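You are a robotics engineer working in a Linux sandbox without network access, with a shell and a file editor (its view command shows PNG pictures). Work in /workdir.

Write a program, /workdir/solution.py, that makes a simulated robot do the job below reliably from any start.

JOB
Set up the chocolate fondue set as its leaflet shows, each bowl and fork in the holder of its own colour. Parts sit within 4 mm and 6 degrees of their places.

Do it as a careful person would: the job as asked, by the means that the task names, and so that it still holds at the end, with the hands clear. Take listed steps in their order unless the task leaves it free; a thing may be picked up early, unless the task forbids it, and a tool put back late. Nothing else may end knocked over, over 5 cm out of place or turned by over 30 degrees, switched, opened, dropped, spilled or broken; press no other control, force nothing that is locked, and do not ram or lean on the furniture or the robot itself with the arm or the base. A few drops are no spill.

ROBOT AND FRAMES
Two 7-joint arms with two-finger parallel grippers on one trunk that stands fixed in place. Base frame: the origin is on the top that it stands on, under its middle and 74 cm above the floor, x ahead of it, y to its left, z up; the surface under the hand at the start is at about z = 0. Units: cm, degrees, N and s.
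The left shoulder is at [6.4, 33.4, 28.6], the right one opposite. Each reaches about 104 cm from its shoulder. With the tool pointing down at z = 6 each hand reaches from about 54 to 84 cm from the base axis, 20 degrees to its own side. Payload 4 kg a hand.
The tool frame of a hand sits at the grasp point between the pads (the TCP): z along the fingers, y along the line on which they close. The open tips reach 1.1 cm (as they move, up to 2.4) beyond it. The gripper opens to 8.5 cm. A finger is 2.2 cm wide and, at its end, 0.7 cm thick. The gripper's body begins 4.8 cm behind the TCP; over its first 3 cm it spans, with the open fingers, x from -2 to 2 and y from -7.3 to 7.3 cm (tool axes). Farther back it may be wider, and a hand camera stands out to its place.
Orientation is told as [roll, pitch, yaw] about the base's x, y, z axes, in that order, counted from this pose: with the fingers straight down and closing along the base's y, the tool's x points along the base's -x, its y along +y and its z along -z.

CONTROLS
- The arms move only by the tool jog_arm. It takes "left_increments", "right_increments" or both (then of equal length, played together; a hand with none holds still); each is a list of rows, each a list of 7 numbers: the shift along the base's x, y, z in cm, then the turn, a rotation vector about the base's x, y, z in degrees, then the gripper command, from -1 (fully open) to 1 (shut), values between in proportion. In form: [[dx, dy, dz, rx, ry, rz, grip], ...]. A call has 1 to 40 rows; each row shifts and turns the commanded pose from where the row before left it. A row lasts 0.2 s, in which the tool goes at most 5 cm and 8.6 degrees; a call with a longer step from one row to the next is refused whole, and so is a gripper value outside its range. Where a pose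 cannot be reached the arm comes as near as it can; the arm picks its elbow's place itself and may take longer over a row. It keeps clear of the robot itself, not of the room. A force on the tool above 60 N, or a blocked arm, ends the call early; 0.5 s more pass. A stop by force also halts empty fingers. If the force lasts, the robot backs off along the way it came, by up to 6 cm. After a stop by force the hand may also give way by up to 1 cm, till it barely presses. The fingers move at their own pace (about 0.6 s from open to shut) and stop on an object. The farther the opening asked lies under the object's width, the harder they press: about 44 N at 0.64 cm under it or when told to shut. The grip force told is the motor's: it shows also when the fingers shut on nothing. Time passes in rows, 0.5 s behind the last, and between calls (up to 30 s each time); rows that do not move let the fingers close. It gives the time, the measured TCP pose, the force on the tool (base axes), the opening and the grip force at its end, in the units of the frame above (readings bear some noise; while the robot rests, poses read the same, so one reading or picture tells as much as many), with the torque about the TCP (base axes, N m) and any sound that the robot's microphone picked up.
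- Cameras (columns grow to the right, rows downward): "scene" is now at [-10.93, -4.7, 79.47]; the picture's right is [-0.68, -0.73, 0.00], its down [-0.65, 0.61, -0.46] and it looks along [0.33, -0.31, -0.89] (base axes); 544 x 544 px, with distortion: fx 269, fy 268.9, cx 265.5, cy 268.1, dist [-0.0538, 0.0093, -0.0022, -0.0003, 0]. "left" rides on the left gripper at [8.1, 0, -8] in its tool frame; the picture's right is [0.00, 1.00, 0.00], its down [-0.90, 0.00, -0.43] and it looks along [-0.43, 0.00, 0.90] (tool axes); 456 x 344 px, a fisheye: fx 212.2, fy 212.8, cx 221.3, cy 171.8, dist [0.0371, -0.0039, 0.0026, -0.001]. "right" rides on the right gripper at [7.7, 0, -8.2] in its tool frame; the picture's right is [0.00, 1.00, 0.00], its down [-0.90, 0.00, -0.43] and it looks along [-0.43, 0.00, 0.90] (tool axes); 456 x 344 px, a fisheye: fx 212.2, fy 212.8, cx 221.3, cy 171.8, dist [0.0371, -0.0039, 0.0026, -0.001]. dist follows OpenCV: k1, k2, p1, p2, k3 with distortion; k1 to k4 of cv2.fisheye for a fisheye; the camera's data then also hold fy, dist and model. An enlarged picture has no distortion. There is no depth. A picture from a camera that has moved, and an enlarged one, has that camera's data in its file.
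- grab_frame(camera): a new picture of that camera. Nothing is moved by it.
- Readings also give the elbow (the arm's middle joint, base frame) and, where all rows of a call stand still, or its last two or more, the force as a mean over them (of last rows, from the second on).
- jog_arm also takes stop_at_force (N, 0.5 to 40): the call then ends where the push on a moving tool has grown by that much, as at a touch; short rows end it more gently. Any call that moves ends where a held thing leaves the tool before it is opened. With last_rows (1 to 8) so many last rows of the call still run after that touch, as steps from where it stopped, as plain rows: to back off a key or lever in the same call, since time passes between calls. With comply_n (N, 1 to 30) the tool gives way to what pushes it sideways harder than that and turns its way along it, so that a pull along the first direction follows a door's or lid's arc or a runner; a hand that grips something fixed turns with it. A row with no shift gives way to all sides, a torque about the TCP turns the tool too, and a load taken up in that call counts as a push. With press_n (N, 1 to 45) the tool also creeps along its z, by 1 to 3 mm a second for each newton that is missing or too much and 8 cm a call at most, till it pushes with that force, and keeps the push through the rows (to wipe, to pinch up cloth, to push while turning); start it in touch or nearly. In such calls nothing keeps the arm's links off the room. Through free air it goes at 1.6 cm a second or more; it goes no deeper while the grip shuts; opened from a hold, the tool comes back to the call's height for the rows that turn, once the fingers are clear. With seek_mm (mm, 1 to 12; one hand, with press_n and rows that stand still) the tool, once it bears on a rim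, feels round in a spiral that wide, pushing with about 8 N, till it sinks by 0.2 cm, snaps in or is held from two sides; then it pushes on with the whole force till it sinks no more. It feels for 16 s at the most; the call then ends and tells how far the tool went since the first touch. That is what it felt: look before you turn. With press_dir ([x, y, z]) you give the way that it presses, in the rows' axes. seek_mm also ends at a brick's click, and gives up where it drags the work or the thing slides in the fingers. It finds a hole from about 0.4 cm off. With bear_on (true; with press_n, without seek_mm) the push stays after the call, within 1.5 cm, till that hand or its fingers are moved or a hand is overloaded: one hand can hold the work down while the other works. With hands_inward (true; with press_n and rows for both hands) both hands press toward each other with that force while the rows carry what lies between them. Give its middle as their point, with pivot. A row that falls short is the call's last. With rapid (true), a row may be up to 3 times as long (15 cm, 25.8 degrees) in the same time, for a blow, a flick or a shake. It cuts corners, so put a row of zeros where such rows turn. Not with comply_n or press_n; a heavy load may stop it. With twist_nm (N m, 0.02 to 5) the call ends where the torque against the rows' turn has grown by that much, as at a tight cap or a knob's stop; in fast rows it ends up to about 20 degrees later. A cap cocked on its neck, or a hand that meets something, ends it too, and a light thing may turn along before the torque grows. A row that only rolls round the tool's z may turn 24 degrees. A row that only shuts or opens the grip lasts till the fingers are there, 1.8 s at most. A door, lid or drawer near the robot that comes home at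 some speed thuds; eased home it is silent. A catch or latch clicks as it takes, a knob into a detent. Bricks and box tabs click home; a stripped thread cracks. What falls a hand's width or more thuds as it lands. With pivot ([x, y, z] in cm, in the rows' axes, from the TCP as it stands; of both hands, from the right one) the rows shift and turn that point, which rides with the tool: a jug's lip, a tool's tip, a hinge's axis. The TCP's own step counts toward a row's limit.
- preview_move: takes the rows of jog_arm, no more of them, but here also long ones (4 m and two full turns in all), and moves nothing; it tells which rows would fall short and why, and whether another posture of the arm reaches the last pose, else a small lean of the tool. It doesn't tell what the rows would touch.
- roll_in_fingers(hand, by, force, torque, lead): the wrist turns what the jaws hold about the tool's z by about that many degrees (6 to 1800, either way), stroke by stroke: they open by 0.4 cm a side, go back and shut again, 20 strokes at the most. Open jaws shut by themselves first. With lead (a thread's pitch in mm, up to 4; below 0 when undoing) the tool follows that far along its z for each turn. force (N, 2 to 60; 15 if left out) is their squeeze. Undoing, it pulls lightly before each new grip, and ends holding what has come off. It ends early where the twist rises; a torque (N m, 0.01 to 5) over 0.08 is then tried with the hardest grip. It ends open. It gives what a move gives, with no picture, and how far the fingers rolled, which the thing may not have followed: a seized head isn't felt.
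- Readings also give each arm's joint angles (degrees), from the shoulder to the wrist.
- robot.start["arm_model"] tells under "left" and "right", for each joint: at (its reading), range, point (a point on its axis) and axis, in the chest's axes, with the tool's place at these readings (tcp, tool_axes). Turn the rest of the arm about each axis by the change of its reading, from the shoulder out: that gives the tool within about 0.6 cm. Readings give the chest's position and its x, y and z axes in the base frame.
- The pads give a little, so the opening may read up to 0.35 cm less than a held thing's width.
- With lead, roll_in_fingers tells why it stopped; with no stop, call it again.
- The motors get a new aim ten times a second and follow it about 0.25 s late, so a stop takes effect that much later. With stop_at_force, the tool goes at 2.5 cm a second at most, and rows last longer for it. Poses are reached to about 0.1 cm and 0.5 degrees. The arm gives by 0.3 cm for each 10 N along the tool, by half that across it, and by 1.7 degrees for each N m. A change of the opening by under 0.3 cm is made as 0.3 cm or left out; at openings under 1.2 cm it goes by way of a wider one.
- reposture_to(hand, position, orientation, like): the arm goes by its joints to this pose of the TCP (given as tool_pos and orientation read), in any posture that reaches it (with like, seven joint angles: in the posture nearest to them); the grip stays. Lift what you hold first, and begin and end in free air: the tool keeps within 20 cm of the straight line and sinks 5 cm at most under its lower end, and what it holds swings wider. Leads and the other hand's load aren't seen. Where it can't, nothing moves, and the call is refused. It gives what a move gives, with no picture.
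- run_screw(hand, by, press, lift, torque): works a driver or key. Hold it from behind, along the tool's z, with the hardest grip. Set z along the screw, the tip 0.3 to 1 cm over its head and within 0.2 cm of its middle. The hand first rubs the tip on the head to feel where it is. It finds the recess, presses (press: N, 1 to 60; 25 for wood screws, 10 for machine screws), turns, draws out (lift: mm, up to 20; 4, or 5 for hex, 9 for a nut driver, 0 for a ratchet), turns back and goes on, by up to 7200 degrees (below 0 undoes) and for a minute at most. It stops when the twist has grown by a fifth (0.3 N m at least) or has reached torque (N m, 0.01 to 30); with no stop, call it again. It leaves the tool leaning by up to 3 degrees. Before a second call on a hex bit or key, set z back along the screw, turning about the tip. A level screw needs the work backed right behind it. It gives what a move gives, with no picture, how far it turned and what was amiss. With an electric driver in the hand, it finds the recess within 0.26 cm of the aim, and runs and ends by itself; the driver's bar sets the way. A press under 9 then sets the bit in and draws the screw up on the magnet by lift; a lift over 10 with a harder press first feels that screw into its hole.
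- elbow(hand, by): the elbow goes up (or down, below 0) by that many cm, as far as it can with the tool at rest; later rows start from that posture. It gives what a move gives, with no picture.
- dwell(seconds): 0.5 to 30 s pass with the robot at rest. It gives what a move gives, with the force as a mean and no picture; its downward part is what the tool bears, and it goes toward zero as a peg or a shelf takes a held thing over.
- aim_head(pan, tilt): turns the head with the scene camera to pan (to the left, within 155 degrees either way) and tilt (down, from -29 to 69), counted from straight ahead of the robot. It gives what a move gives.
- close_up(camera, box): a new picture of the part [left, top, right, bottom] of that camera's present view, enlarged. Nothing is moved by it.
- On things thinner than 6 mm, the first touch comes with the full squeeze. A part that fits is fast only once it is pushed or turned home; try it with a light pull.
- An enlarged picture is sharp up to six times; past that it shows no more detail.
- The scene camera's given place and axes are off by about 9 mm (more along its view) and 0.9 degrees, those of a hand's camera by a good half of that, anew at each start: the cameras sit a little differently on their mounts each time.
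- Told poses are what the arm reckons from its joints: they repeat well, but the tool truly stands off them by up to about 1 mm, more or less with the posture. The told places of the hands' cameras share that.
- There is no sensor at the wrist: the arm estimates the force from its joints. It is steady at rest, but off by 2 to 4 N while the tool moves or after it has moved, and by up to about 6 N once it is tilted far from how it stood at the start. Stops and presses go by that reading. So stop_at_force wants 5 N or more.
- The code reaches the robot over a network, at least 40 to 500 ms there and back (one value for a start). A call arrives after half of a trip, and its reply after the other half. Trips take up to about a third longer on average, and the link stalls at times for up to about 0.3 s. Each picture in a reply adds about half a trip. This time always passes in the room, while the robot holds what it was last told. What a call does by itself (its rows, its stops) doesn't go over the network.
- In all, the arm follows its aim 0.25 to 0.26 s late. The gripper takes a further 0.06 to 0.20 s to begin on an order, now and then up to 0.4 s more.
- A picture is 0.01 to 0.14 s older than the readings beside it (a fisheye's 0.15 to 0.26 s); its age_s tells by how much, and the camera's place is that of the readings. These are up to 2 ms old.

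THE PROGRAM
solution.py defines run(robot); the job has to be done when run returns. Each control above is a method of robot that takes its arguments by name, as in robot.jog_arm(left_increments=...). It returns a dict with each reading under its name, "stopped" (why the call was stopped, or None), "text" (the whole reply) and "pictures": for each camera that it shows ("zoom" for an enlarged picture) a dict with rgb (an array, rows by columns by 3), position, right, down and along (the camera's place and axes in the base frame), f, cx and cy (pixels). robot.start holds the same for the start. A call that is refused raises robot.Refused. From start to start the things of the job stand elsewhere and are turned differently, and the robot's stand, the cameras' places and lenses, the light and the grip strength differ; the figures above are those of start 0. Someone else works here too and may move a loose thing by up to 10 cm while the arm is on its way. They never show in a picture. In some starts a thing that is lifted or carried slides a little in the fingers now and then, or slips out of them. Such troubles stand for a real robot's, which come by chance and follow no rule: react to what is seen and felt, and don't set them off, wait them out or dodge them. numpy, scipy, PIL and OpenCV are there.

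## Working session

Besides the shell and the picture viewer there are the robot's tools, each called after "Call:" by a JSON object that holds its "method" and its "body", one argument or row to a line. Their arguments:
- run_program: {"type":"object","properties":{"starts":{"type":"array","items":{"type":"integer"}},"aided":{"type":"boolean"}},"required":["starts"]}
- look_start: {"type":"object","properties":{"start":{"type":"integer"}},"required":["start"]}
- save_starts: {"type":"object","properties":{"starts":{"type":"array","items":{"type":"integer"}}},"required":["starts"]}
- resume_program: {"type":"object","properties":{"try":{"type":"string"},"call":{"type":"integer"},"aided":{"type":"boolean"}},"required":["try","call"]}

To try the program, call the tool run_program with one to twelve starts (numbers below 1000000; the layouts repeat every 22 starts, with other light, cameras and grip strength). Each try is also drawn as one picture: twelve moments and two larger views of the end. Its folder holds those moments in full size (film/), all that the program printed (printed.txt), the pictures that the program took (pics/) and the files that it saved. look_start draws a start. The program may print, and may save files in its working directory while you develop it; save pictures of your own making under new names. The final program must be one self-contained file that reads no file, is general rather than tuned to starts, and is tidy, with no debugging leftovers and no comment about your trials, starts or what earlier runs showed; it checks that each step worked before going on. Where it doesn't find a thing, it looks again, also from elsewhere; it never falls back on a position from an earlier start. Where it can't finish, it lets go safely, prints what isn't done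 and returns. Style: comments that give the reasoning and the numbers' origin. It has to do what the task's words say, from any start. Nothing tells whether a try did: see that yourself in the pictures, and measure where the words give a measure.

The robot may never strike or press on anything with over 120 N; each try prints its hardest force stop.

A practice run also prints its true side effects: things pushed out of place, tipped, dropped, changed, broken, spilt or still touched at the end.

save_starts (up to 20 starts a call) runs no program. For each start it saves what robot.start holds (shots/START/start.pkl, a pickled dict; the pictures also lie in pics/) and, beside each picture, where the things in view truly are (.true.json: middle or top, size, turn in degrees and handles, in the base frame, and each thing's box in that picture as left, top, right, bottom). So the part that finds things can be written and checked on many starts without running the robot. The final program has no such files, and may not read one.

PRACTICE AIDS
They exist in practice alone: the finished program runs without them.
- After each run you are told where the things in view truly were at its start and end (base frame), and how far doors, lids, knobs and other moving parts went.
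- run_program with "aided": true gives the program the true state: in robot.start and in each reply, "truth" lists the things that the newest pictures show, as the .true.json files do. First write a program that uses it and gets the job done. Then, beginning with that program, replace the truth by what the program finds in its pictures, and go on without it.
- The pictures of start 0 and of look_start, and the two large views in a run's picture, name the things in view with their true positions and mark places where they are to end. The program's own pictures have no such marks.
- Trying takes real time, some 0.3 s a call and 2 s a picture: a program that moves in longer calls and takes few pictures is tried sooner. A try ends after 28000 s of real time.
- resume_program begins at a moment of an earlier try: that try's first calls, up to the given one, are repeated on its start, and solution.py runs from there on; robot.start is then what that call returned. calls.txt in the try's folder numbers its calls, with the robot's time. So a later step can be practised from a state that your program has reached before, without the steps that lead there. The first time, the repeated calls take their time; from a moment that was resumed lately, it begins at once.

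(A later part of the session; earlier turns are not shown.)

```bash
cd /workdir && cat src/a_geometry.py src/b_set.py
```

```text
"""Set up the chocolate fondue set in the order of its leaflet, with the right arm and its camera.

Every thing of the set is described by its circles and rods. That one description serves to find
the thing in pictures, to measure it on the table and in the hand, and to keep the hand clear of it.
Units are cm, degrees and N; sizes were measured on the set itself.
"""
from collections import namedtuple
from contextlib import suppress
from copy import copy
from functools import lru_cache
from itertools import compress, product

import cv2
import numpy as np
from scipy.spatial.transform import Rotation

# ---------------------------------------------------------------------------------------- geometry

UP = np.array([0.0, 0.0, 1.0])


def turn(x=0.0, y=0.0, z=0.0):
    """The matrix of a rotation vector in degrees."""
    return cv2.Rodrigues(np.radians([x, y, z]))[0]


def turn_vector(R):
    return Rotation.from_matrix(R).as_rotvec(degrees=True)


def ramp(value, low, high):
    return np.clip((value - low) / (high - low), 0, 1)


def span(half, step):
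    return np.arange(-round(half / step), round(half / step) + 1) * step


def grid(*axes):
    """All combinations of the axes' values, the smallest first."""
    steps = np.stack(np.meshgrid(*axes, indexing='ij'), -1).reshape(-1, len(axes))
    return steps[np.argsort(np.abs(steps).sum(1), kind='stable')]


def cheapest(*options):
    """Of tuples that begin with a cost, the first with the least."""
    return min(options, key=lambda option: option[0])


def unit(v):
    return v / (np.linalg.norm(v, axis=-1, keepdims=True) + 1e-12)


def heading(v):
    return np.degrees(np.arctan2(v[1], v[0]))


def angle_between(a, b):
    return np.degrees(np.arccos(np.clip(unit(a) @ unit(b), -1, 1)))


def wrap(degrees):
    return (degrees + 180) % 360 - 180


def swing(a, b):
    """The shortest turn that takes the direction a to b."""
    axis = np.cross(a, b)
    return turn(*unit(axis if axis.any() else np.roll(a, 1)) * angle_between(a, b))


def around(radius, z, count, x=0.0, y=0.0, first=0.0):
    t = np.radians(first + np.arange(count) * 360 / count)
    return np.c_[x + radius * np.cos(t), y + radius * np.sin(t), np.full(count, float(z))]


class Pose:
    """A place and a turn. pose @ x carries points, a solid or a pose into the outer frame."""

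    def __init__(self, p=(0, 0, 0), R=np.eye(3)):
        self.p, self.R = np.array(p, float), R

    def __matmul__(self, other):
        if isinstance(other, Pose):
            return Pose(self @ other.p, self.R @ other.R)
        if isinstance(other, Solid):
            return other._replace(pose=self @ other.pose)
        return np.asarray(other, float) @ self.R.T + self.p

    def inverse(self):
        return Pose(-self.p @ self.R, self.R.T)

    def shifted(self, by):
        return Pose(self.p + by, self.R)

    def nudged(self, step, frame):
        """Shifted by step[:3] and turned by step[3:], along and about the axes of a frame."""
        return frame @ Pose(step[:3], turn(*step[3:6])) @ frame.inverse() @ self

    @property
    def axis(self):
        return self.R[:, 2]


def between(a, b, share):
    """The pose at that share of the straight way from a to b."""
    return Pose(a.p + share * (b.p - a.p), turn(*share * turn_vector(b.R @ a.R.T)) @ a.R)


def spun(degrees):
    return Pose(R=turn(z=degrees))


class Solid(namedtuple('Solid', 'pose half is_round')):
    """A box, or a cylinder along its z, by its half sizes."""

    def distance(self, points):
        q = np.abs((points - self.pose.p) @ self.pose.R)
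        if self.is_round:
            q[..., 0], q[..., 1] = np.hypot(q[..., 0], q[..., 1]), 0
        q -= self.half
        return np.linalg.norm(np.maximum(q, 0), axis=-1) + np.minimum(q.max(-1), 0)

    def entry(self, eye, points):
        """At what share of the way to each point the line of sight enters the solid; inf if never."""
        start, ray = (eye - self.pose.p) @ self.pose.R, (points - eye) @ self.pose.R + 1e-9
        near, far = (-self.half - start) / ray, (self.half - start) / ray
        enter, leave = np.minimum(near, far).max(-1), np.maximum(near, far).min(-1)
        if self.is_round:
            a, b = (ray[..., :2] ** 2).sum(-1), ray[..., :2] @ start[:2]
            root = np.sqrt(np.maximum(b * b - a * (start[:2] @ start[:2] - self.half[0] ** 2), 0))
            enter, leave = np.maximum(enter, (-b - root) / a), np.minimum(leave, (root - b) / a)
        return np.where((enter < leave) & (leave > 0), enter, np.inf)

    def grown(self, by):
        return self._replace(half=self.half + by)

    def skin(self, spacing):
        """Points on the surface, about that far apart."""
        x, y, z = (np.linspace(-h, h, int(np.ceil(2 * h / spacing)) + 1) for h in self.half)
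        if self.is_round:
            count = max(6, int(2 * np.pi * self.half[0] / spacing))
            rings = [around(self.half[0], height, count) for height in z]
            caps = [around(self.half[0] / 2, height, count // 2) for height in z[[0, -1]]]
            return self.pose @ np.vstack(rings + caps)
        points = grid(x, y, z)
        return self.pose @ points[(np.abs(points) > self.half - 1e-6).any(1)]


def drum(radius, low, high, x=0.0, y=0.0):
    return Solid(Pose((x, y, (low + high) / 2)), np.array([radius, radius, (high - low) / 2]), True)


def block(xs, ys, zs):
    ends = np.array([xs, ys, zs], float)
    return Solid(Pose(ends.mean(1)), np.abs(ends[:, 1] - ends[:, 0]) / 2, False)


def bar(a, b, half_x, half_y=None):
    """A rod from a to b; with two half sizes it is a flat link."""
    a, b = np.array(a, float), np.array(b, float)
    half = np.array([half_x, half_y or half_x, np.linalg.norm(b - a) / 2])
    return Solid(Pose((a + b) / 2, swing(UP, b - a)), half, half_y is None)


def gaps(points, solids, enough):
    """The least distance from the points to each solid, as far as it is under enough."""
    result = np.full(len(solids), float(enough))
    points = points[np.argsort(points[:, 2])]
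    x, y, z = np.ascontiguousarray(points.T)
    for i, solid in enumerate(solids):
        middle, extent = solid.pose.p, np.abs(solid.pose.R) @ solid.half + enough
        low = slice(np.searchsorted(z, middle[2] + extent[2]))
        near = (np.abs(x[low] - middle[0]) < extent[0]) & (np.abs(y[low] - middle[1]) < extent[1])
        if near.any():
            result[i] = min(enough, solid.distance(points[low][near]).min())
    return result


# ------------------------------------------------------------------------------------ the fondue set

ALL, NEAR, FAR = 0, 1, -1    # the half of a circle that shows as an edge, seen from the camera
Circle = namedtuple('Circle', 'radius z side x y', defaults=(ALL, 0.0, 0.0))


class Shape:
    """A thing in its own frame: the origin is under its middle, z is up.

    solids: what it fills; circles and rods: what shows as edges; spots: (colour, points) pairs;
    landmarks: (x, y, shape) of round features to search for; symmetry: the least turn that
    leaves it the same, 0 if it is round.
    """

    def __init__(self, solids=(), circles=(), rods=(), spots=(), landmarks=None, symmetry=0):
        self.solids, self.circles, self.rods, self.spots = solids, circles, rods, spots
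        self.landmarks, self.symmetry = landmarks or [(0, 0, self)], symmetry

    def outline(self, eye=None):
        """Edge points and their directions as seen from an eye; without one, the upper rims only."""
        edges = [(np.zeros((0, 3)), np.zeros((0, 3)), np.zeros(0, bool))]
        for c in self.circles:
            out = around(1, 0, 16 if eye is None else int(20 + 14 * c.radius))
            ring = out * c.radius + (c.x, c.y, c.z)
            if eye is None:
                shown = np.full(len(out), c.side == ALL and c.z > 0.5)
            else:
                shown = (c.side == ALL) | (c.side * (unit(eye - ring) * out).sum(1) > 0.1)
            edges.append((ring[shown], np.cross(UP, out[shown]), np.full(shown.sum(), c.side != ALL)))
        for rod in self.rods if eye is not None else ():
            x, y, _ = rod.pose.inverse() @ eye
            radius, length = rod.half[0], rod.half[2]
            if np.hypot(x, y) > 1.5 * radius:
                heights = np.linspace(-length, length, int(3 + 8 * length))
                for side in np.array([1, -1]) * np.arccos(radius / np.hypot(x, y)):
                    t = np.arctan2(y, x) + side
                    line = radius * np.array([np.cos(t), np.sin(t), 0]) + np.outer(heights, UP)
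                    edges.append((rod.pose @ line, np.tile(rod.pose.axis, (len(line), 1)), np.zeros(len(line), bool)))
        points, along, halved = map(np.concatenate, zip(*edges))
        shown = np.ones(len(points), bool)
        for solid in self.solids if eye is not None else ():
            # Half circles may lie in a hollow, which the solid round them does not model.
            shown &= (solid.grown(-0.03).entry(eye, points) > 1) | halved & (solid.distance(points) < 0.1)
        return points[shown], along[shown]


def column(low, high, x=0.0, y=0.0):
    return np.c_[np.full(5, x), np.full(5, y), np.linspace(low, high, 5)]


# The board's x points to its front edge, the one between the red and the green holder.
BOARD_TOP = 1.6
BOWL_HOLDERS = {'blue': (-7.5, -9.5), 'red': (7.5, -9.5), 'yellow': (-7.5, 9.5), 'green': (7.5, 9.5)}
FORK_TUBES = {'blue': (-1.9, -11.2), 'red': (1.9, -11.2), 'yellow': (-1.9, 11.2), 'green': (1.9, 11.2)}
LEG_SOCKETS = around(5.2, 0, 3, first=60)[:, :2]

# The rack's x points from the row of forks to the row of legs.
RACK_TOP = 0.8
RACK_LEGS = [Pose((0, y, RACK_TOP)) for y in (-5, 0, 5)]
RACK_FORKS = {colour: Pose((-4.3, y, RACK_TOP))
              for colour, y in (('blue', -6.9), ('green', -2.3), ('yellow', 2.3), ('red', 6.9))}


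def board_shape():
    solids = [block((-11, 11), (-13, 13), (0, BOARD_TOP - 0.05)), drum(2.85, BOARD_TOP, 2.1)]
    circles = [Circle(2.85, 2.1, FAR), Circle(2.85, BOARD_TOP, NEAR), Circle(2.45, BOARD_TOP, FAR),
               Circle(2.45, 1.95, NEAR)]
    rods, spots, landmarks = [], [], []
    for colour, (x, y) in BOWL_HOLDERS.items():
        solids.append(drum(3.15, BOARD_TOP, 2.2, x, y))
        circles += [Circle(3.15, 2.2, ALL, x, y), Circle(3.15, BOARD_TOP, NEAR, x, y),
                    Circle(2.75, BOARD_TOP, FAR, x, y)]
        spots.append((colour, around(2.95, 2.0, 12, x, y)))
        if colour != 'yellow':    # too like the wood to be searched for
            rim = Shape(circles=[Circle(2.95, 2.0)], spots=[(colour, around(2.95, 2.0, 12))])
            landmarks.append((x, y, rim))
    for colour, (x, y) in FORK_TUBES.items():
        solids.append(drum(0.785, BOARD_TOP, 7.6, x, y))
        circles.append(Circle(0.785, 7.6, ALL, x, y))
        rods.append(drum(0.785, 2.0, 7.3, x, y))
        spots.append((colour, column(2.5, 7.0, x, y)))
    for x, y in LEG_SOCKETS:
        solids.append(drum(1.0, BOARD_TOP, 3.4, x, y))
        circles += [Circle(1.0, 3.4, FAR, x, y), Circle(1.0, BOARD_TOP, NEAR, x, y)]
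        rods.append(drum(1.0, 1.9, 3.1, x, y))
    return Shape(solids, circles, rods, spots, landmarks, symmetry=360)


def bowl_shape(colour):
    return Shape([drum(2.7, 0, 3.2)], [Circle(2.7, 3.2), Circle(2.4, 3.2), Circle(2.7, 0.1)],
                 [drum(2.7, 0.4, 2.9)], [(colour, around(2.5, 3.15, 12))])


def fork_shape(colour):
    """The handle has 2 mm chamfers. The prongs mirror their surroundings and give no sure edges."""
    return Shape([drum(0.6, 9.4, 15.3), drum(0.4, 9.2, 15.5), drum(0.2, 0, 9.2)],
                 [Circle(0.4, 15.5), Circle(0.6, 15.3), Circle(0.6, 9.4), Circle(0.4, 9.2)],
                 [drum(0.6, 9.7, 15.0), drum(0.2, 2.8, 8.7)], [(colour, column(10.0, 15.0))])


LEG = Shape([drum(0.6, 0, 7.5)], [Circle(0.6, 7.35, FAR), Circle(0.6, 0.15, NEAR)],
            [drum(0.6, 0.4, 7.1)], [('black', column(2.2, 7.0))])
CUP = Shape([drum(2.4, 0, 2.1)],
            [Circle(2.4, 2.1), Circle(2.1, 2.1, NEAR), Circle(1.95, 1.95, FAR), Circle(2.4, 0.05)],
            [drum(2.4, 0.4, 1.8)], [('plain', around(1.5, 2.0, 8))])
TEA_LIGHT = Shape([drum(1.9, 0, 1.55)], [Circle(1.9, 1.55), Circle(1.9, 0.05)],
                  [drum(1.9, 0.3, 1.3)], [('cream', around(1.2, 1.5, 8))])
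# The ring's sockets lie under its white dots.
RING = Shape([drum(6.4, 1.2, 1.8)] + [drum(1.1, 0, 1.2, x, y) for x, y in LEG_SOCKETS],
             [Circle(6.4, 1.8, FAR), Circle(6.4, 1.2, NEAR), Circle(3.5, 1.6, NEAR), Circle(3.5, 1.2, FAR)]
             + [Circle(0.5, 1.8, ALL, x, y) for x, y in LEG_SOCKETS],
             spots=[('black', around(4.2, 1.8, 6)), ('pale', around(5.2, 1.8, 3, first=60))],
             landmarks=[(0, 0, Shape(circles=[Circle(6.4, 1.5), Circle(3.5, 1.5)],
                                     spots=[('black', around(4.2, 1.8, 8))]))], symmetry=120)
# The pot's handle points along its x.
POT = Shape([drum(5.2, 2.0, 6.6), drum(4.2, 0, 2.0), bar((5.2, 0, 4.7), (9.9, 0, 4.7), 0.85)],
            [Circle(5.2, 6.6), Circle(4.8, 6.6)],
            [bar((5.8, 0, 4.7), (7.5, 0, 4.7), 0.85), bar((7.7, 0, 4.7), (9.5, 0, 4.7), 0.85)],
            [('orange', around(5.0, 6.6, 12)), ('orange', np.linspace((6.5, 0, 4.7), (9.4, 0, 4.7), 6))],
            landmarks=[(0, 0, Shape(circles=[Circle(5.2, 6.6), Circle(4.8, 6.6)],
                                    spots=[('orange', around(5.0, 6.6, 12))]))], symmetry=360)
LID = Shape([drum(5.3, 0, 0.83), drum(3.0, 0.83, 1.5), drum(1.1, 1.5, 3.6)],
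            [Circle(5.3, 0.83), Circle(1.1, 3.5, FAR)], [drum(1.1, 2.7, 3.3)],
            [('orange', np.vstack([around(4.3, 1.0, 8), around(2.5, 1.4, 4)]))])
# The leaflet is 42 cm wide and leans back by 26 degrees from its lower edge.
SHEET = Pose(R=turn(y=-26))
LEAFLET = Shape([SHEET @ block((-3, 0), (-21, 21), (0, 36))],
                rods=[SHEET @ bar(a, b, 0.01) for a, b in (((0, -21, 0.2), (0, 21, 0.2)),
                      ((0, -21, 0), (0, -21, 28)), ((0, 21, 0), (0, 21, 28)))])
BOARD = board_shape()
BOWLS = {colour: bowl_shape(colour) for colour in BOWL_HOLDERS}
FORKS = {colour: fork_shape(colour) for colour in FORK_TUBES}


def rack_shape(items=()):
    """The rack. Counting the (slot, shape) items that stand in it as part of it makes it easy to find."""
    tubes = [drum(0.8, RACK_TOP, 6.8, *slot.p[:2]) for slot in RACK_FORKS.values()]
    sockets = [drum(1.0, RACK_TOP, 2.0, *slot.p[:2]) for slot in RACK_LEGS]
    solids = [block((-6.8, 2.5), (-9.5, 9.5), (0, RACK_TOP - 0.05)), *tubes, *sockets]
    return Shape(solids + [slot @ solid for slot, shape in items for solid in shape.solids],
                 [Circle(s.half[0], s.pose.p[2] + s.half[2], ALL, *s.pose.p[:2]) for s in tubes + sockets],
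                 tubes + [slot @ LEG.rods[0] for slot, shape in items if shape is LEG],
                 [(colour, slot @ points) for slot, shape in items for colour, points in shape.spots],
                 [(*slot.p[:2], Shape(spots=[(shape.spots[0][0], column(11, 16))]))
                  for slot, shape in items if shape is not LEG], symmetry=360)
```

```bash
cd /workdir && cat src/c_vision.py
```

```text
# ------------------------------------------------------------------------------------------ seeing

# Hue, half width of the hue and least saturation, measured with the grey table top taken as white.
HUES = {'red': (4, 14, 0.4), 'orange': (23, 12, 0.35), 'yellow': (41, 14, 0.5),
        'green': (112, 55, 0.25), 'blue': (230, 35, 0.3)}
# Least brightness of things without a colour, the table top being 1.
GREYS = {'plain': 0.2, 'pale': 0.7, 'cream': 1.05}


class View:
    """One undistorted picture, with the poses of camera and tool, and the solids that block it."""

    def __init__(self, picture, camera, tool, screens, white):
        self.camera, self.tool, self.white, self.maps = camera, tool, white, {}
        self.f, self.centre = picture['f'], np.array([picture['cx'], picture['cy']])
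        self.rgb = np.asarray(picture['rgb'], np.float32) / 255
        self.size = np.array(self.rgb.shape[1::-1])
        # The root lifts edges between dark things to the level of those between bright ones.
        self.smooth = cv2.GaussianBlur(np.sqrt(self.rgb), (0, 0), 0.7)
        self.free_depth = self.enlarged(self.depths(screens).min(0))

    def depths(self, solids):
        """How far ahead each solid begins, for every third pixel."""
        pixels = np.dstack(np.meshgrid(*(np.arange(1, n, 3) for n in self.size)))
        ends = self.camera @ np.dstack([(pixels - self.centre) / self.f, np.ones(pixels.shape[:2])])
        return np.array([solid.entry(self.camera.p, ends) for solid in solids])

    def enlarged(self, image):
        return cv2.resize(image, tuple(self.size), interpolation=cv2.INTER_NEAREST)

    def among(self, solids, colour):
        """A copy for a quick search: the solids block it, and the colour counts less on those that have it."""
        view, depths, match = copy(self), self.depths(solids), 0
        labels = self.enlarged(np.where(np.isinf(depths.min(0)), 0, 1 + depths.argmin(0)).astype(np.uint8))
        for purer in (0, 0.22):    # wood passes for yellow, but its saturation is that much lower
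            share = self.colour_map(colour, purer)
            own = np.bincount(labels.ravel(), share.ravel()) / (np.bincount(labels.ravel()) + 1)
            match = np.maximum(match, share - 1.5 * cv2.dilate(own[labels] * (labels > 0), np.ones((7, 7))))
        view.maps = {**self.maps, colour: match}
        view.free_depth = np.minimum(self.free_depth, self.enlarged(depths.min(0)))
        return view

    def project(self, points, camera=None):
        camera = camera or self.camera
        local = (points - camera.p) @ camera.R
        return local[..., :2] / np.maximum(local[..., 2:], 1e-3) * self.f + self.centre

    def normals(self, points, along):
        x, y = np.moveaxis(unit(self.project(points + 0.01 * along) - self.project(points)), -1, 0)
        return np.stack([-y, x], -1)

    def sample(self, image, pixels):
        x, y = np.moveaxis(np.clip(np.rint(pixels), 0, self.size - 1).astype(int), -1, 0)
        return image[y, x]

    def scale(self, points):
        """Pixels to a cm at the points."""
        return self.f / np.linalg.norm(points.reshape(-1, 3).mean(0) - self.camera.p)

    def shows(self, points, solids=()):
        pixels = self.project(points)
        shown = ((pixels > 4) & (pixels < self.size - 5)).all(-1)
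        shown &= (points - self.camera.p) @ self.camera.axis < self.sample(self.free_depth, pixels)
        for solid in solids:
            shown[shown] = solid.entry(self.camera.p, points[shown]) > 1
        return shown

    def outline(self, shape, pose, others):
        """The edge points of a shape that this picture should show, in the shape's frame."""
        points, along = shape.outline(pose.inverse() @ self.camera.p)
        shown = self.shows(pose @ points, others)
        return points[shown], along[shown]

    def edge_field(self, pixels, normals, blur):
        """How strongly edges there have the given normal (1 at best, -1 across it), and any normal."""
        if blur not in self.maps:
            dx, dy = (cv2.Sobel(self.smooth, cv2.CV_32F, i, 1 - i, scale=1 / 8) for i in (1, 0))
            # With the angle doubled, light-to-dark and dark-to-light add up while grain cancels.
            doubled = np.dstack([(dx * dx - dy * dy).sum(2), (2 * dx * dy).sum(2)])
            power = (dx * dx + dy * dy).sum(2, keepdims=True)
            self.maps[blur] = cv2.GaussianBlur(doubled / (power + 0.03 ** 2), (0, 0), blur)
        x, y = np.moveaxis(normals, -1, 0)
        a, b = np.moveaxis(self.sample(self.maps[blur], pixels), -1, 0)
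        return a * (x * x - y * y) + b * 2 * x * y, np.hypot(a, b)

    def colour_map(self, name, purer=0):
        """From 0 to 1, how well each pixel has the colour."""
        hue, saturation, value = cv2.split(cv2.cvtColor(self.rgb / self.white, cv2.COLOR_RGB2HSV))
        if name in HUES:
            middle, width, least = HUES[name]
            return ramp(np.abs(wrap(hue - middle)), width, width / 2) * ramp(saturation - least - purer, -0.15, 0.1)
        if name in GREYS:
            return ramp(value, GREYS[name], GREYS[name] + 0.2) * ramp(saturation, 0.35, 0.25)
        return ramp(value, 0.6, 0.45) * ramp(value * saturation, 0.2, 0.1)

    def colour(self, name, pixels):
        if name not in self.maps:
            self.maps[name] = self.colour_map(name)
        return self.sample(self.maps[name], pixels)

    def nearest_edges(self, points, along, reach):
        """For each point the clearest edge of its direction within reach pixels, and if there is one."""
        pixels, normals = self.project(points), self.normals(points, along)
        steps = np.arange(-reach - 1, reach + 1.01, 0.5)
        profile = 0
        for side in (-1, 0, 1):
            line = (pixels + side * normals[:, ::-1] * (1, -1))[:, None] + normals[:, None] * steps[:, None]
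            profile += cv2.remap(self.smooth, line.astype(np.float32), None, cv2.INTER_CUBIC,
                                 borderMode=cv2.BORDER_REPLICATE) / 3
        slope = np.linalg.norm(profile[:, 2:] - profile[:, :-2], axis=2)
        before, here, after = slope[:, :-2], slope[:, 1:-1], slope[:, 2:]
        steps = steps[2:-2]
        aligned, strength = self.edge_field(line[:, 2:-2], normals[:, None], 1.0)
        peak = (here >= after) & (here > before) & (here > 0.02) & (aligned > 0.7 * strength)
        merit = np.where(peak, np.sqrt(here) * np.exp(-0.5 * (steps / (0.6 * reach)) ** 2), 0)
        best = np.arange(len(points)), merit.argmax(1)
        offset = steps[best[1]] + 0.25 * (before - after)[best] / ((before - 2 * here + after)[best] - 1e-9)
        return pixels + normals * offset[:, None], normals, merit[best] > 0


def fit(shape, pose, views, others, spread, frame=None, reaches=(4, 2.5, 2), start=0, seat_spread=()):
    """Move a shape till its outline lies on the pictures' edges.

    spread: how far it may be off, as three shifts and three turns in the frame's axes; start: a
    first guess at these. With seat_spread the camera's seat on the hand is fitted too, and the
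    views are set right.
    Returns the pose and the share of the outline that lies on an edge.
    """
    frame = frame or Pose(pose.p)
    spread = np.r_[spread, seat_spread]
    cameras = [view.camera for view in views]

    def placed(x):
        seat = Pose(x[6:9], turn(*x[9:])) if seat_spread else Pose()
        return pose.nudged(x, frame), [camera @ seat for camera in cameras]

    def misses(x):
        now, eyes = placed(x)
        return np.concatenate([[]] + [
            ((views[i].project(now @ points, eyes[i]) - found) * normals).sum(1) / grain
            for i, points, found, normals, grain in matches])

    x = np.zeros(len(spread)) + start
    for reach in reaches:
        now, matches, count = placed(x)[0], [], 0
        for i, view in enumerate(views):
            points, along = view.outline(shape, now, others)
            if len(points):
                # The shapes are true to about 0.4 mm; in near views that is more than a pixel.
                grain = max(1, 0.04 * view.scale(now @ points))
                found, normals, good = view.nearest_edges(now @ points, along @ now.R.T, reach * grain)
                matches.append((i, points[good], found[good], normals[good], grain))
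                count += len(points)
        for _ in range(4):
            miss = misses(x)
            slopes = np.stack([(misses(x + 1e-3 * e) - miss) / 1e-3 for e in np.eye(len(x))], 1)
            # Cauchy weights shut out foreign edges.
            weighted = slopes.T / (1 + (miss / max(0.5, reach / 5)) ** 2)
            x = x - np.linalg.solve(weighted @ slopes + np.diag(spread ** -2.0), weighted @ miss + x / spread ** 2)
        for view, camera in zip(views, placed(x)[1]):
            view.camera = camera
    return placed(x)[0], (np.abs(misses(x)) < 1).sum() / max(count, 30)


def colour_match(shape, poses, views, others):
    """For each pose, from 0 to 1, how well the shape's spots have their colours."""
    shares = []
    for colour, spots in shape.spots:
        points = np.array([pose @ spots for pose in poses])
        shown = np.array([view.shows(points, others) for view in views])
        totals = (np.array([view.colour(colour, view.project(points)) for view in views]) * shown).sum(2)
        # Glare bleaches a thing in some views, so the best view counts as much as all together.
        best = (totals / np.maximum(shown.sum(2), 0.6 * len(spots))).max(0)
        shares.append((best + totals.sum(0) / np.maximum(shown.sum((0, 2)), 2)) / 2)
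    return np.mean(shares, 0)


def edge_matches(shape, pose, steps, frame, views, others, tolerance, count=1):
    """(score, step) for the few steps from a pose that lay its outline along most edges, within tolerance cm."""
    moves = frame.R @ Rotation.from_rotvec(steps[:, 3:], degrees=True).as_matrix() @ frame.R.T
    turns = (moves @ pose.R).transpose(0, 2, 1).astype(np.float32)
    places = (frame @ steps[:, :3] + moves @ (pose.p - frame.p))[:, None].astype(np.float32)
    total, weight = np.zeros(len(steps)), 20    # a few points alone prove little
    for view in views:
        points, along = shape.outline(pose.inverse() @ view.camera.p)
        free = np.ones(len(points), bool)
        for solid in others:
            free &= solid.entry(view.camera.p, pose @ points) > 1
        keep = np.flatnonzero(free)[::1 + free.sum() // 120]
        if len(keep):
            points, along = points[keep] @ turns + places, along[keep] @ turns
            blur = np.ceil(0.5 * tolerance * view.scale(points[0]))
            aligned, _ = view.edge_field(view.project(points), view.normals(points, along), blur)
            # A hidden point counts as a middling one, so that no pose wins by showing more of itself.
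            shown = view.shows(points)
            total += np.where(shown, aligned, aligned[shown].mean() if shown.any() else 0).sum(1)
            weight += len(keep) * shown.any()
    corners, best = shape.solids[0].skin(50) @ turns + places, []
    while len(best) < count and total.max() > -np.inf:
        best.append((total.max() / weight, steps[total.argmax()]))
        total[np.linalg.norm(corners - corners[total.argmax()], axis=2).max(1) < 2.5 * tolerance] = -np.inf
    return best


# A thing that is there shows 0.65 of its outline or more, 0.55 when the hand hides much of it, and
# 0.5 when it is a fork whose bright shaft lies on the table. Where it is not, 0.35 at most fit by chance.
SEEN = 0.4
# How a thing may differ from its expected pose, in three shifts and three turns: how far it is
# searched for and how far a fit may move it from there; and the share of its outline that proves it.
Play = namedtuple('Play', 'search spread proof', defaults=(0.55,))
ON_TABLE = Play((0.9, 0.9, 0, 0, 0, 6), (1, 1, 0.1, 0.1, 0.1, 5))
IN_RACK = Play((1.2, 1.2, 0, 4, 4, 0), (1, 1, 0.05, 2, 2, 1))
IN_FINGERS = Play((0.6, 0, 1.2, 0, 10, 0), (0.07, 0.05, 0.07, 0.7, 2, 1))
IN_SEAT = Play((0.75, 0.75, 0, 4, 4, 0), (0.3, 0.3, 0.1, 2, 2, 3))
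ROUGHLY_KNOWN = Play((0.6, 0.6, 0.6, 0, 0, 0), (1, 1, 1, 10, 10, 10))
FALLEN = Play((0.6, 0.6, 0, 0, 0, 0), (0.5, 0.5, 0.1, 1, 1, 2), 0.45)
LYING_FLAT = FALLEN._replace(spread=(0.5, 0.5, 0.005, 0.02, 0.02, 2))


def locate(shape, pose, views, others, play, frame):
    """Fit from the expected pose and from the likeliest others; the expected one wins a close call."""
    steps = grid(*(span(half, step) for half, step in zip(play.search, (0.15,) * 3 + (2.0,) * 3)))
    fits = [fit(shape, pose, views, others, play.spread, frame)]
    for _, step in edge_matches(shape, pose, steps, frame, views, others, 0.12, 4):
        fits.append(fit(shape, pose, views, others, np.hypot(play.spread, np.divide(play.search, 3)), frame, start=step))
    return max(fits, key=lambda result: result[1] + 0.05 * (result is fits[0]))


def landmark_places(mark, places, views, others, count):
    """The few best of many places for a round feature that stands upright."""
    rim, along = mark.outline()
    colour, spots = mark.spots[0]
    score, seen = np.zeros(len(places)), np.zeros(len(places))
    for view in views:
        shown = np.flatnonzero(view.shows(places + spots.mean(0), others))
        seen[shown] += 1
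        match = view.colour(colour, view.project(places[shown, None] + spots)).mean(1)
        shown, match = shown[match > 0.15], match[match > 0.15]
        if len(rim):
            points = places[shown, None] + rim
            match *= view.edge_field(view.project(points), view.normals(points, along), 1.5)[0].mean(1)
        score[shown] += match
    score /= seen + 1    # one picture alone proves little
    best = []
    while len(best) < count and score.max(initial=0) > 0:
        best.append(places[score.argmax()])
        score[np.linalg.norm(places - best[-1], axis=1) < 1.5] = 0
    return best


UPRIGHT = (1, 1, 0.002, 0.002, 0.002, 5)    # the spread of a fit that keeps a thing flat on the table


def search(shape, places, views, others):
    """Candidates (merit, pose) for an upright thing, the best first."""
    found = []
    for x, y, mark in shape.landmarks:
        for place in landmark_places(mark, places, views, others, 2 if len(shape.landmarks) > 1 else 5):
            yaws = np.arange(0, shape.symmetry or 1, 2.0)
            poses = [Pose(place) @ spun(yaw) @ Pose((-x, -y, 0)) for yaw in yaws]
            matches = colour_match(shape, poses, views, others)
            if matches.max() > 0.2:
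                turns = wrap(yaws[matches > 0.75 * matches.max()] - yaws[matches.argmax()])
                steps = grid(span(0.6, 0.2), span(0.6, 0.2), [0], [0], [0], turns)
                pose = poses[matches.argmax()]
                (_, step), = edge_matches(shape, pose, steps, Pose(place), views, others, 0.2)
                pose, edges = fit(shape, pose.nudged(step, Pose(place)), views, others, UPRIGHT)
                found.append((edges * colour_match(shape, [pose], views, others)[0], pose))
    return sorted(found, key=lambda candidate: -candidate[0])


ATTITUDES = [turn(z=azimuth) @ turn(y=tilt) for tilt in range(0, 181, 18)
             for azimuth in np.linspace(0, 360, max(1, round(20 * np.sin(np.radians(tilt)))), endpoint=False)]


def search_fallen(shape, middles, views, others):
    """Candidates (merit, pose) for a thing that may lie any way round, the best first."""
    body, colour, found = shape.solids[0], shape.spots[0][0], []
    radius, _, length = body.half
    skin = np.vstack([solid.skin(1.5) for solid in shape.solids])
    views = [view.among(others, colour) for view in views]
    mark, slack = shape.landmarks[0][2], 0
    if length > radius:    # a rod is sought as a patch of its colour, anywhere along it
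        mark, slack = Shape(spots=[(colour, around(0.3, body.pose.p[2], 4))]), length - radius
    steps = grid(*[span(0.6, 0.3)] * 3, [0], [0], [0])
    count = 14 if colour == 'black' else 5    # shadows are black too
    for place in landmark_places(mark, middles - body.pose.p, views, [], count):
        middle = place + body.pose.p
        nearest = sorted(views, key=lambda view: -view.scale(middle) * view.shows(middle[None])[0])[:4]
        # The attitudes lie 18 degrees apart, so a rod's ends may at first be 0.8 cm off.
        reaches = [max(3, cm * min(25, nearest[0].scale(middle))) for cm in (0.8, 0.5, 0.3)] + [2.5, 2]
        poses = [Pose(middle, R) @ Pose(along * UP) @ body.pose.inverse() for R in ATTITUDES for along in span(slack, 0.8)]
        poses = [pose for pose in poses if (pose @ skin)[:, 2].min() > -2]
        colours, rough = colour_match(shape, poses, nearest, []), []
        for pose in compress(poses, colours >= (0.85 if slack else 0.6) * colours.max()):
            (score, step), = edge_matches(shape, pose, steps, pose, nearest, [], 0.3)
            rough.append((score, pose.nudged(step, pose)))
        poses = [pose for _, pose in sorted(rough, key=lambda candidate: -candidate[0])[:3]]
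        for pose in poses + [poses[0] @ body.pose @ Pose(R=turn(x=180)) @ body.pose.inverse()]:
            turned = [pose @ spun(yaw) for yaw in range(0, shape.symmetry or 1, 3)]
            pose = turned[colour_match(shape, turned, nearest, []).argmax()]
            pose, edges = fit(shape, pose, nearest, [], ROUGHLY_KNOWN.spread, Pose((pose @ body).pose.p), reaches)
            lowest = (pose @ skin)[:, 2].min()
            if lowest > -0.6 and min(lowest, *gaps(pose @ skin, others, 1)) < 0.8:    # it rests on something
                # The run of the edges tells a fork's shaft from a vein in the table top.
                (run, _), = edge_matches(shape, pose, steps[:1], pose, nearest, [], 0.25)
                # A short fall seldom turns a thing over, which decides where both ends look alike.
                odds = 1 + 0.15 * pose.axis[2]
                found.append((odds * edges * run * colour_match(shape, [pose], nearest, [])[0], pose))
    return sorted(found, key=lambda candidate: -candidate[0])
```

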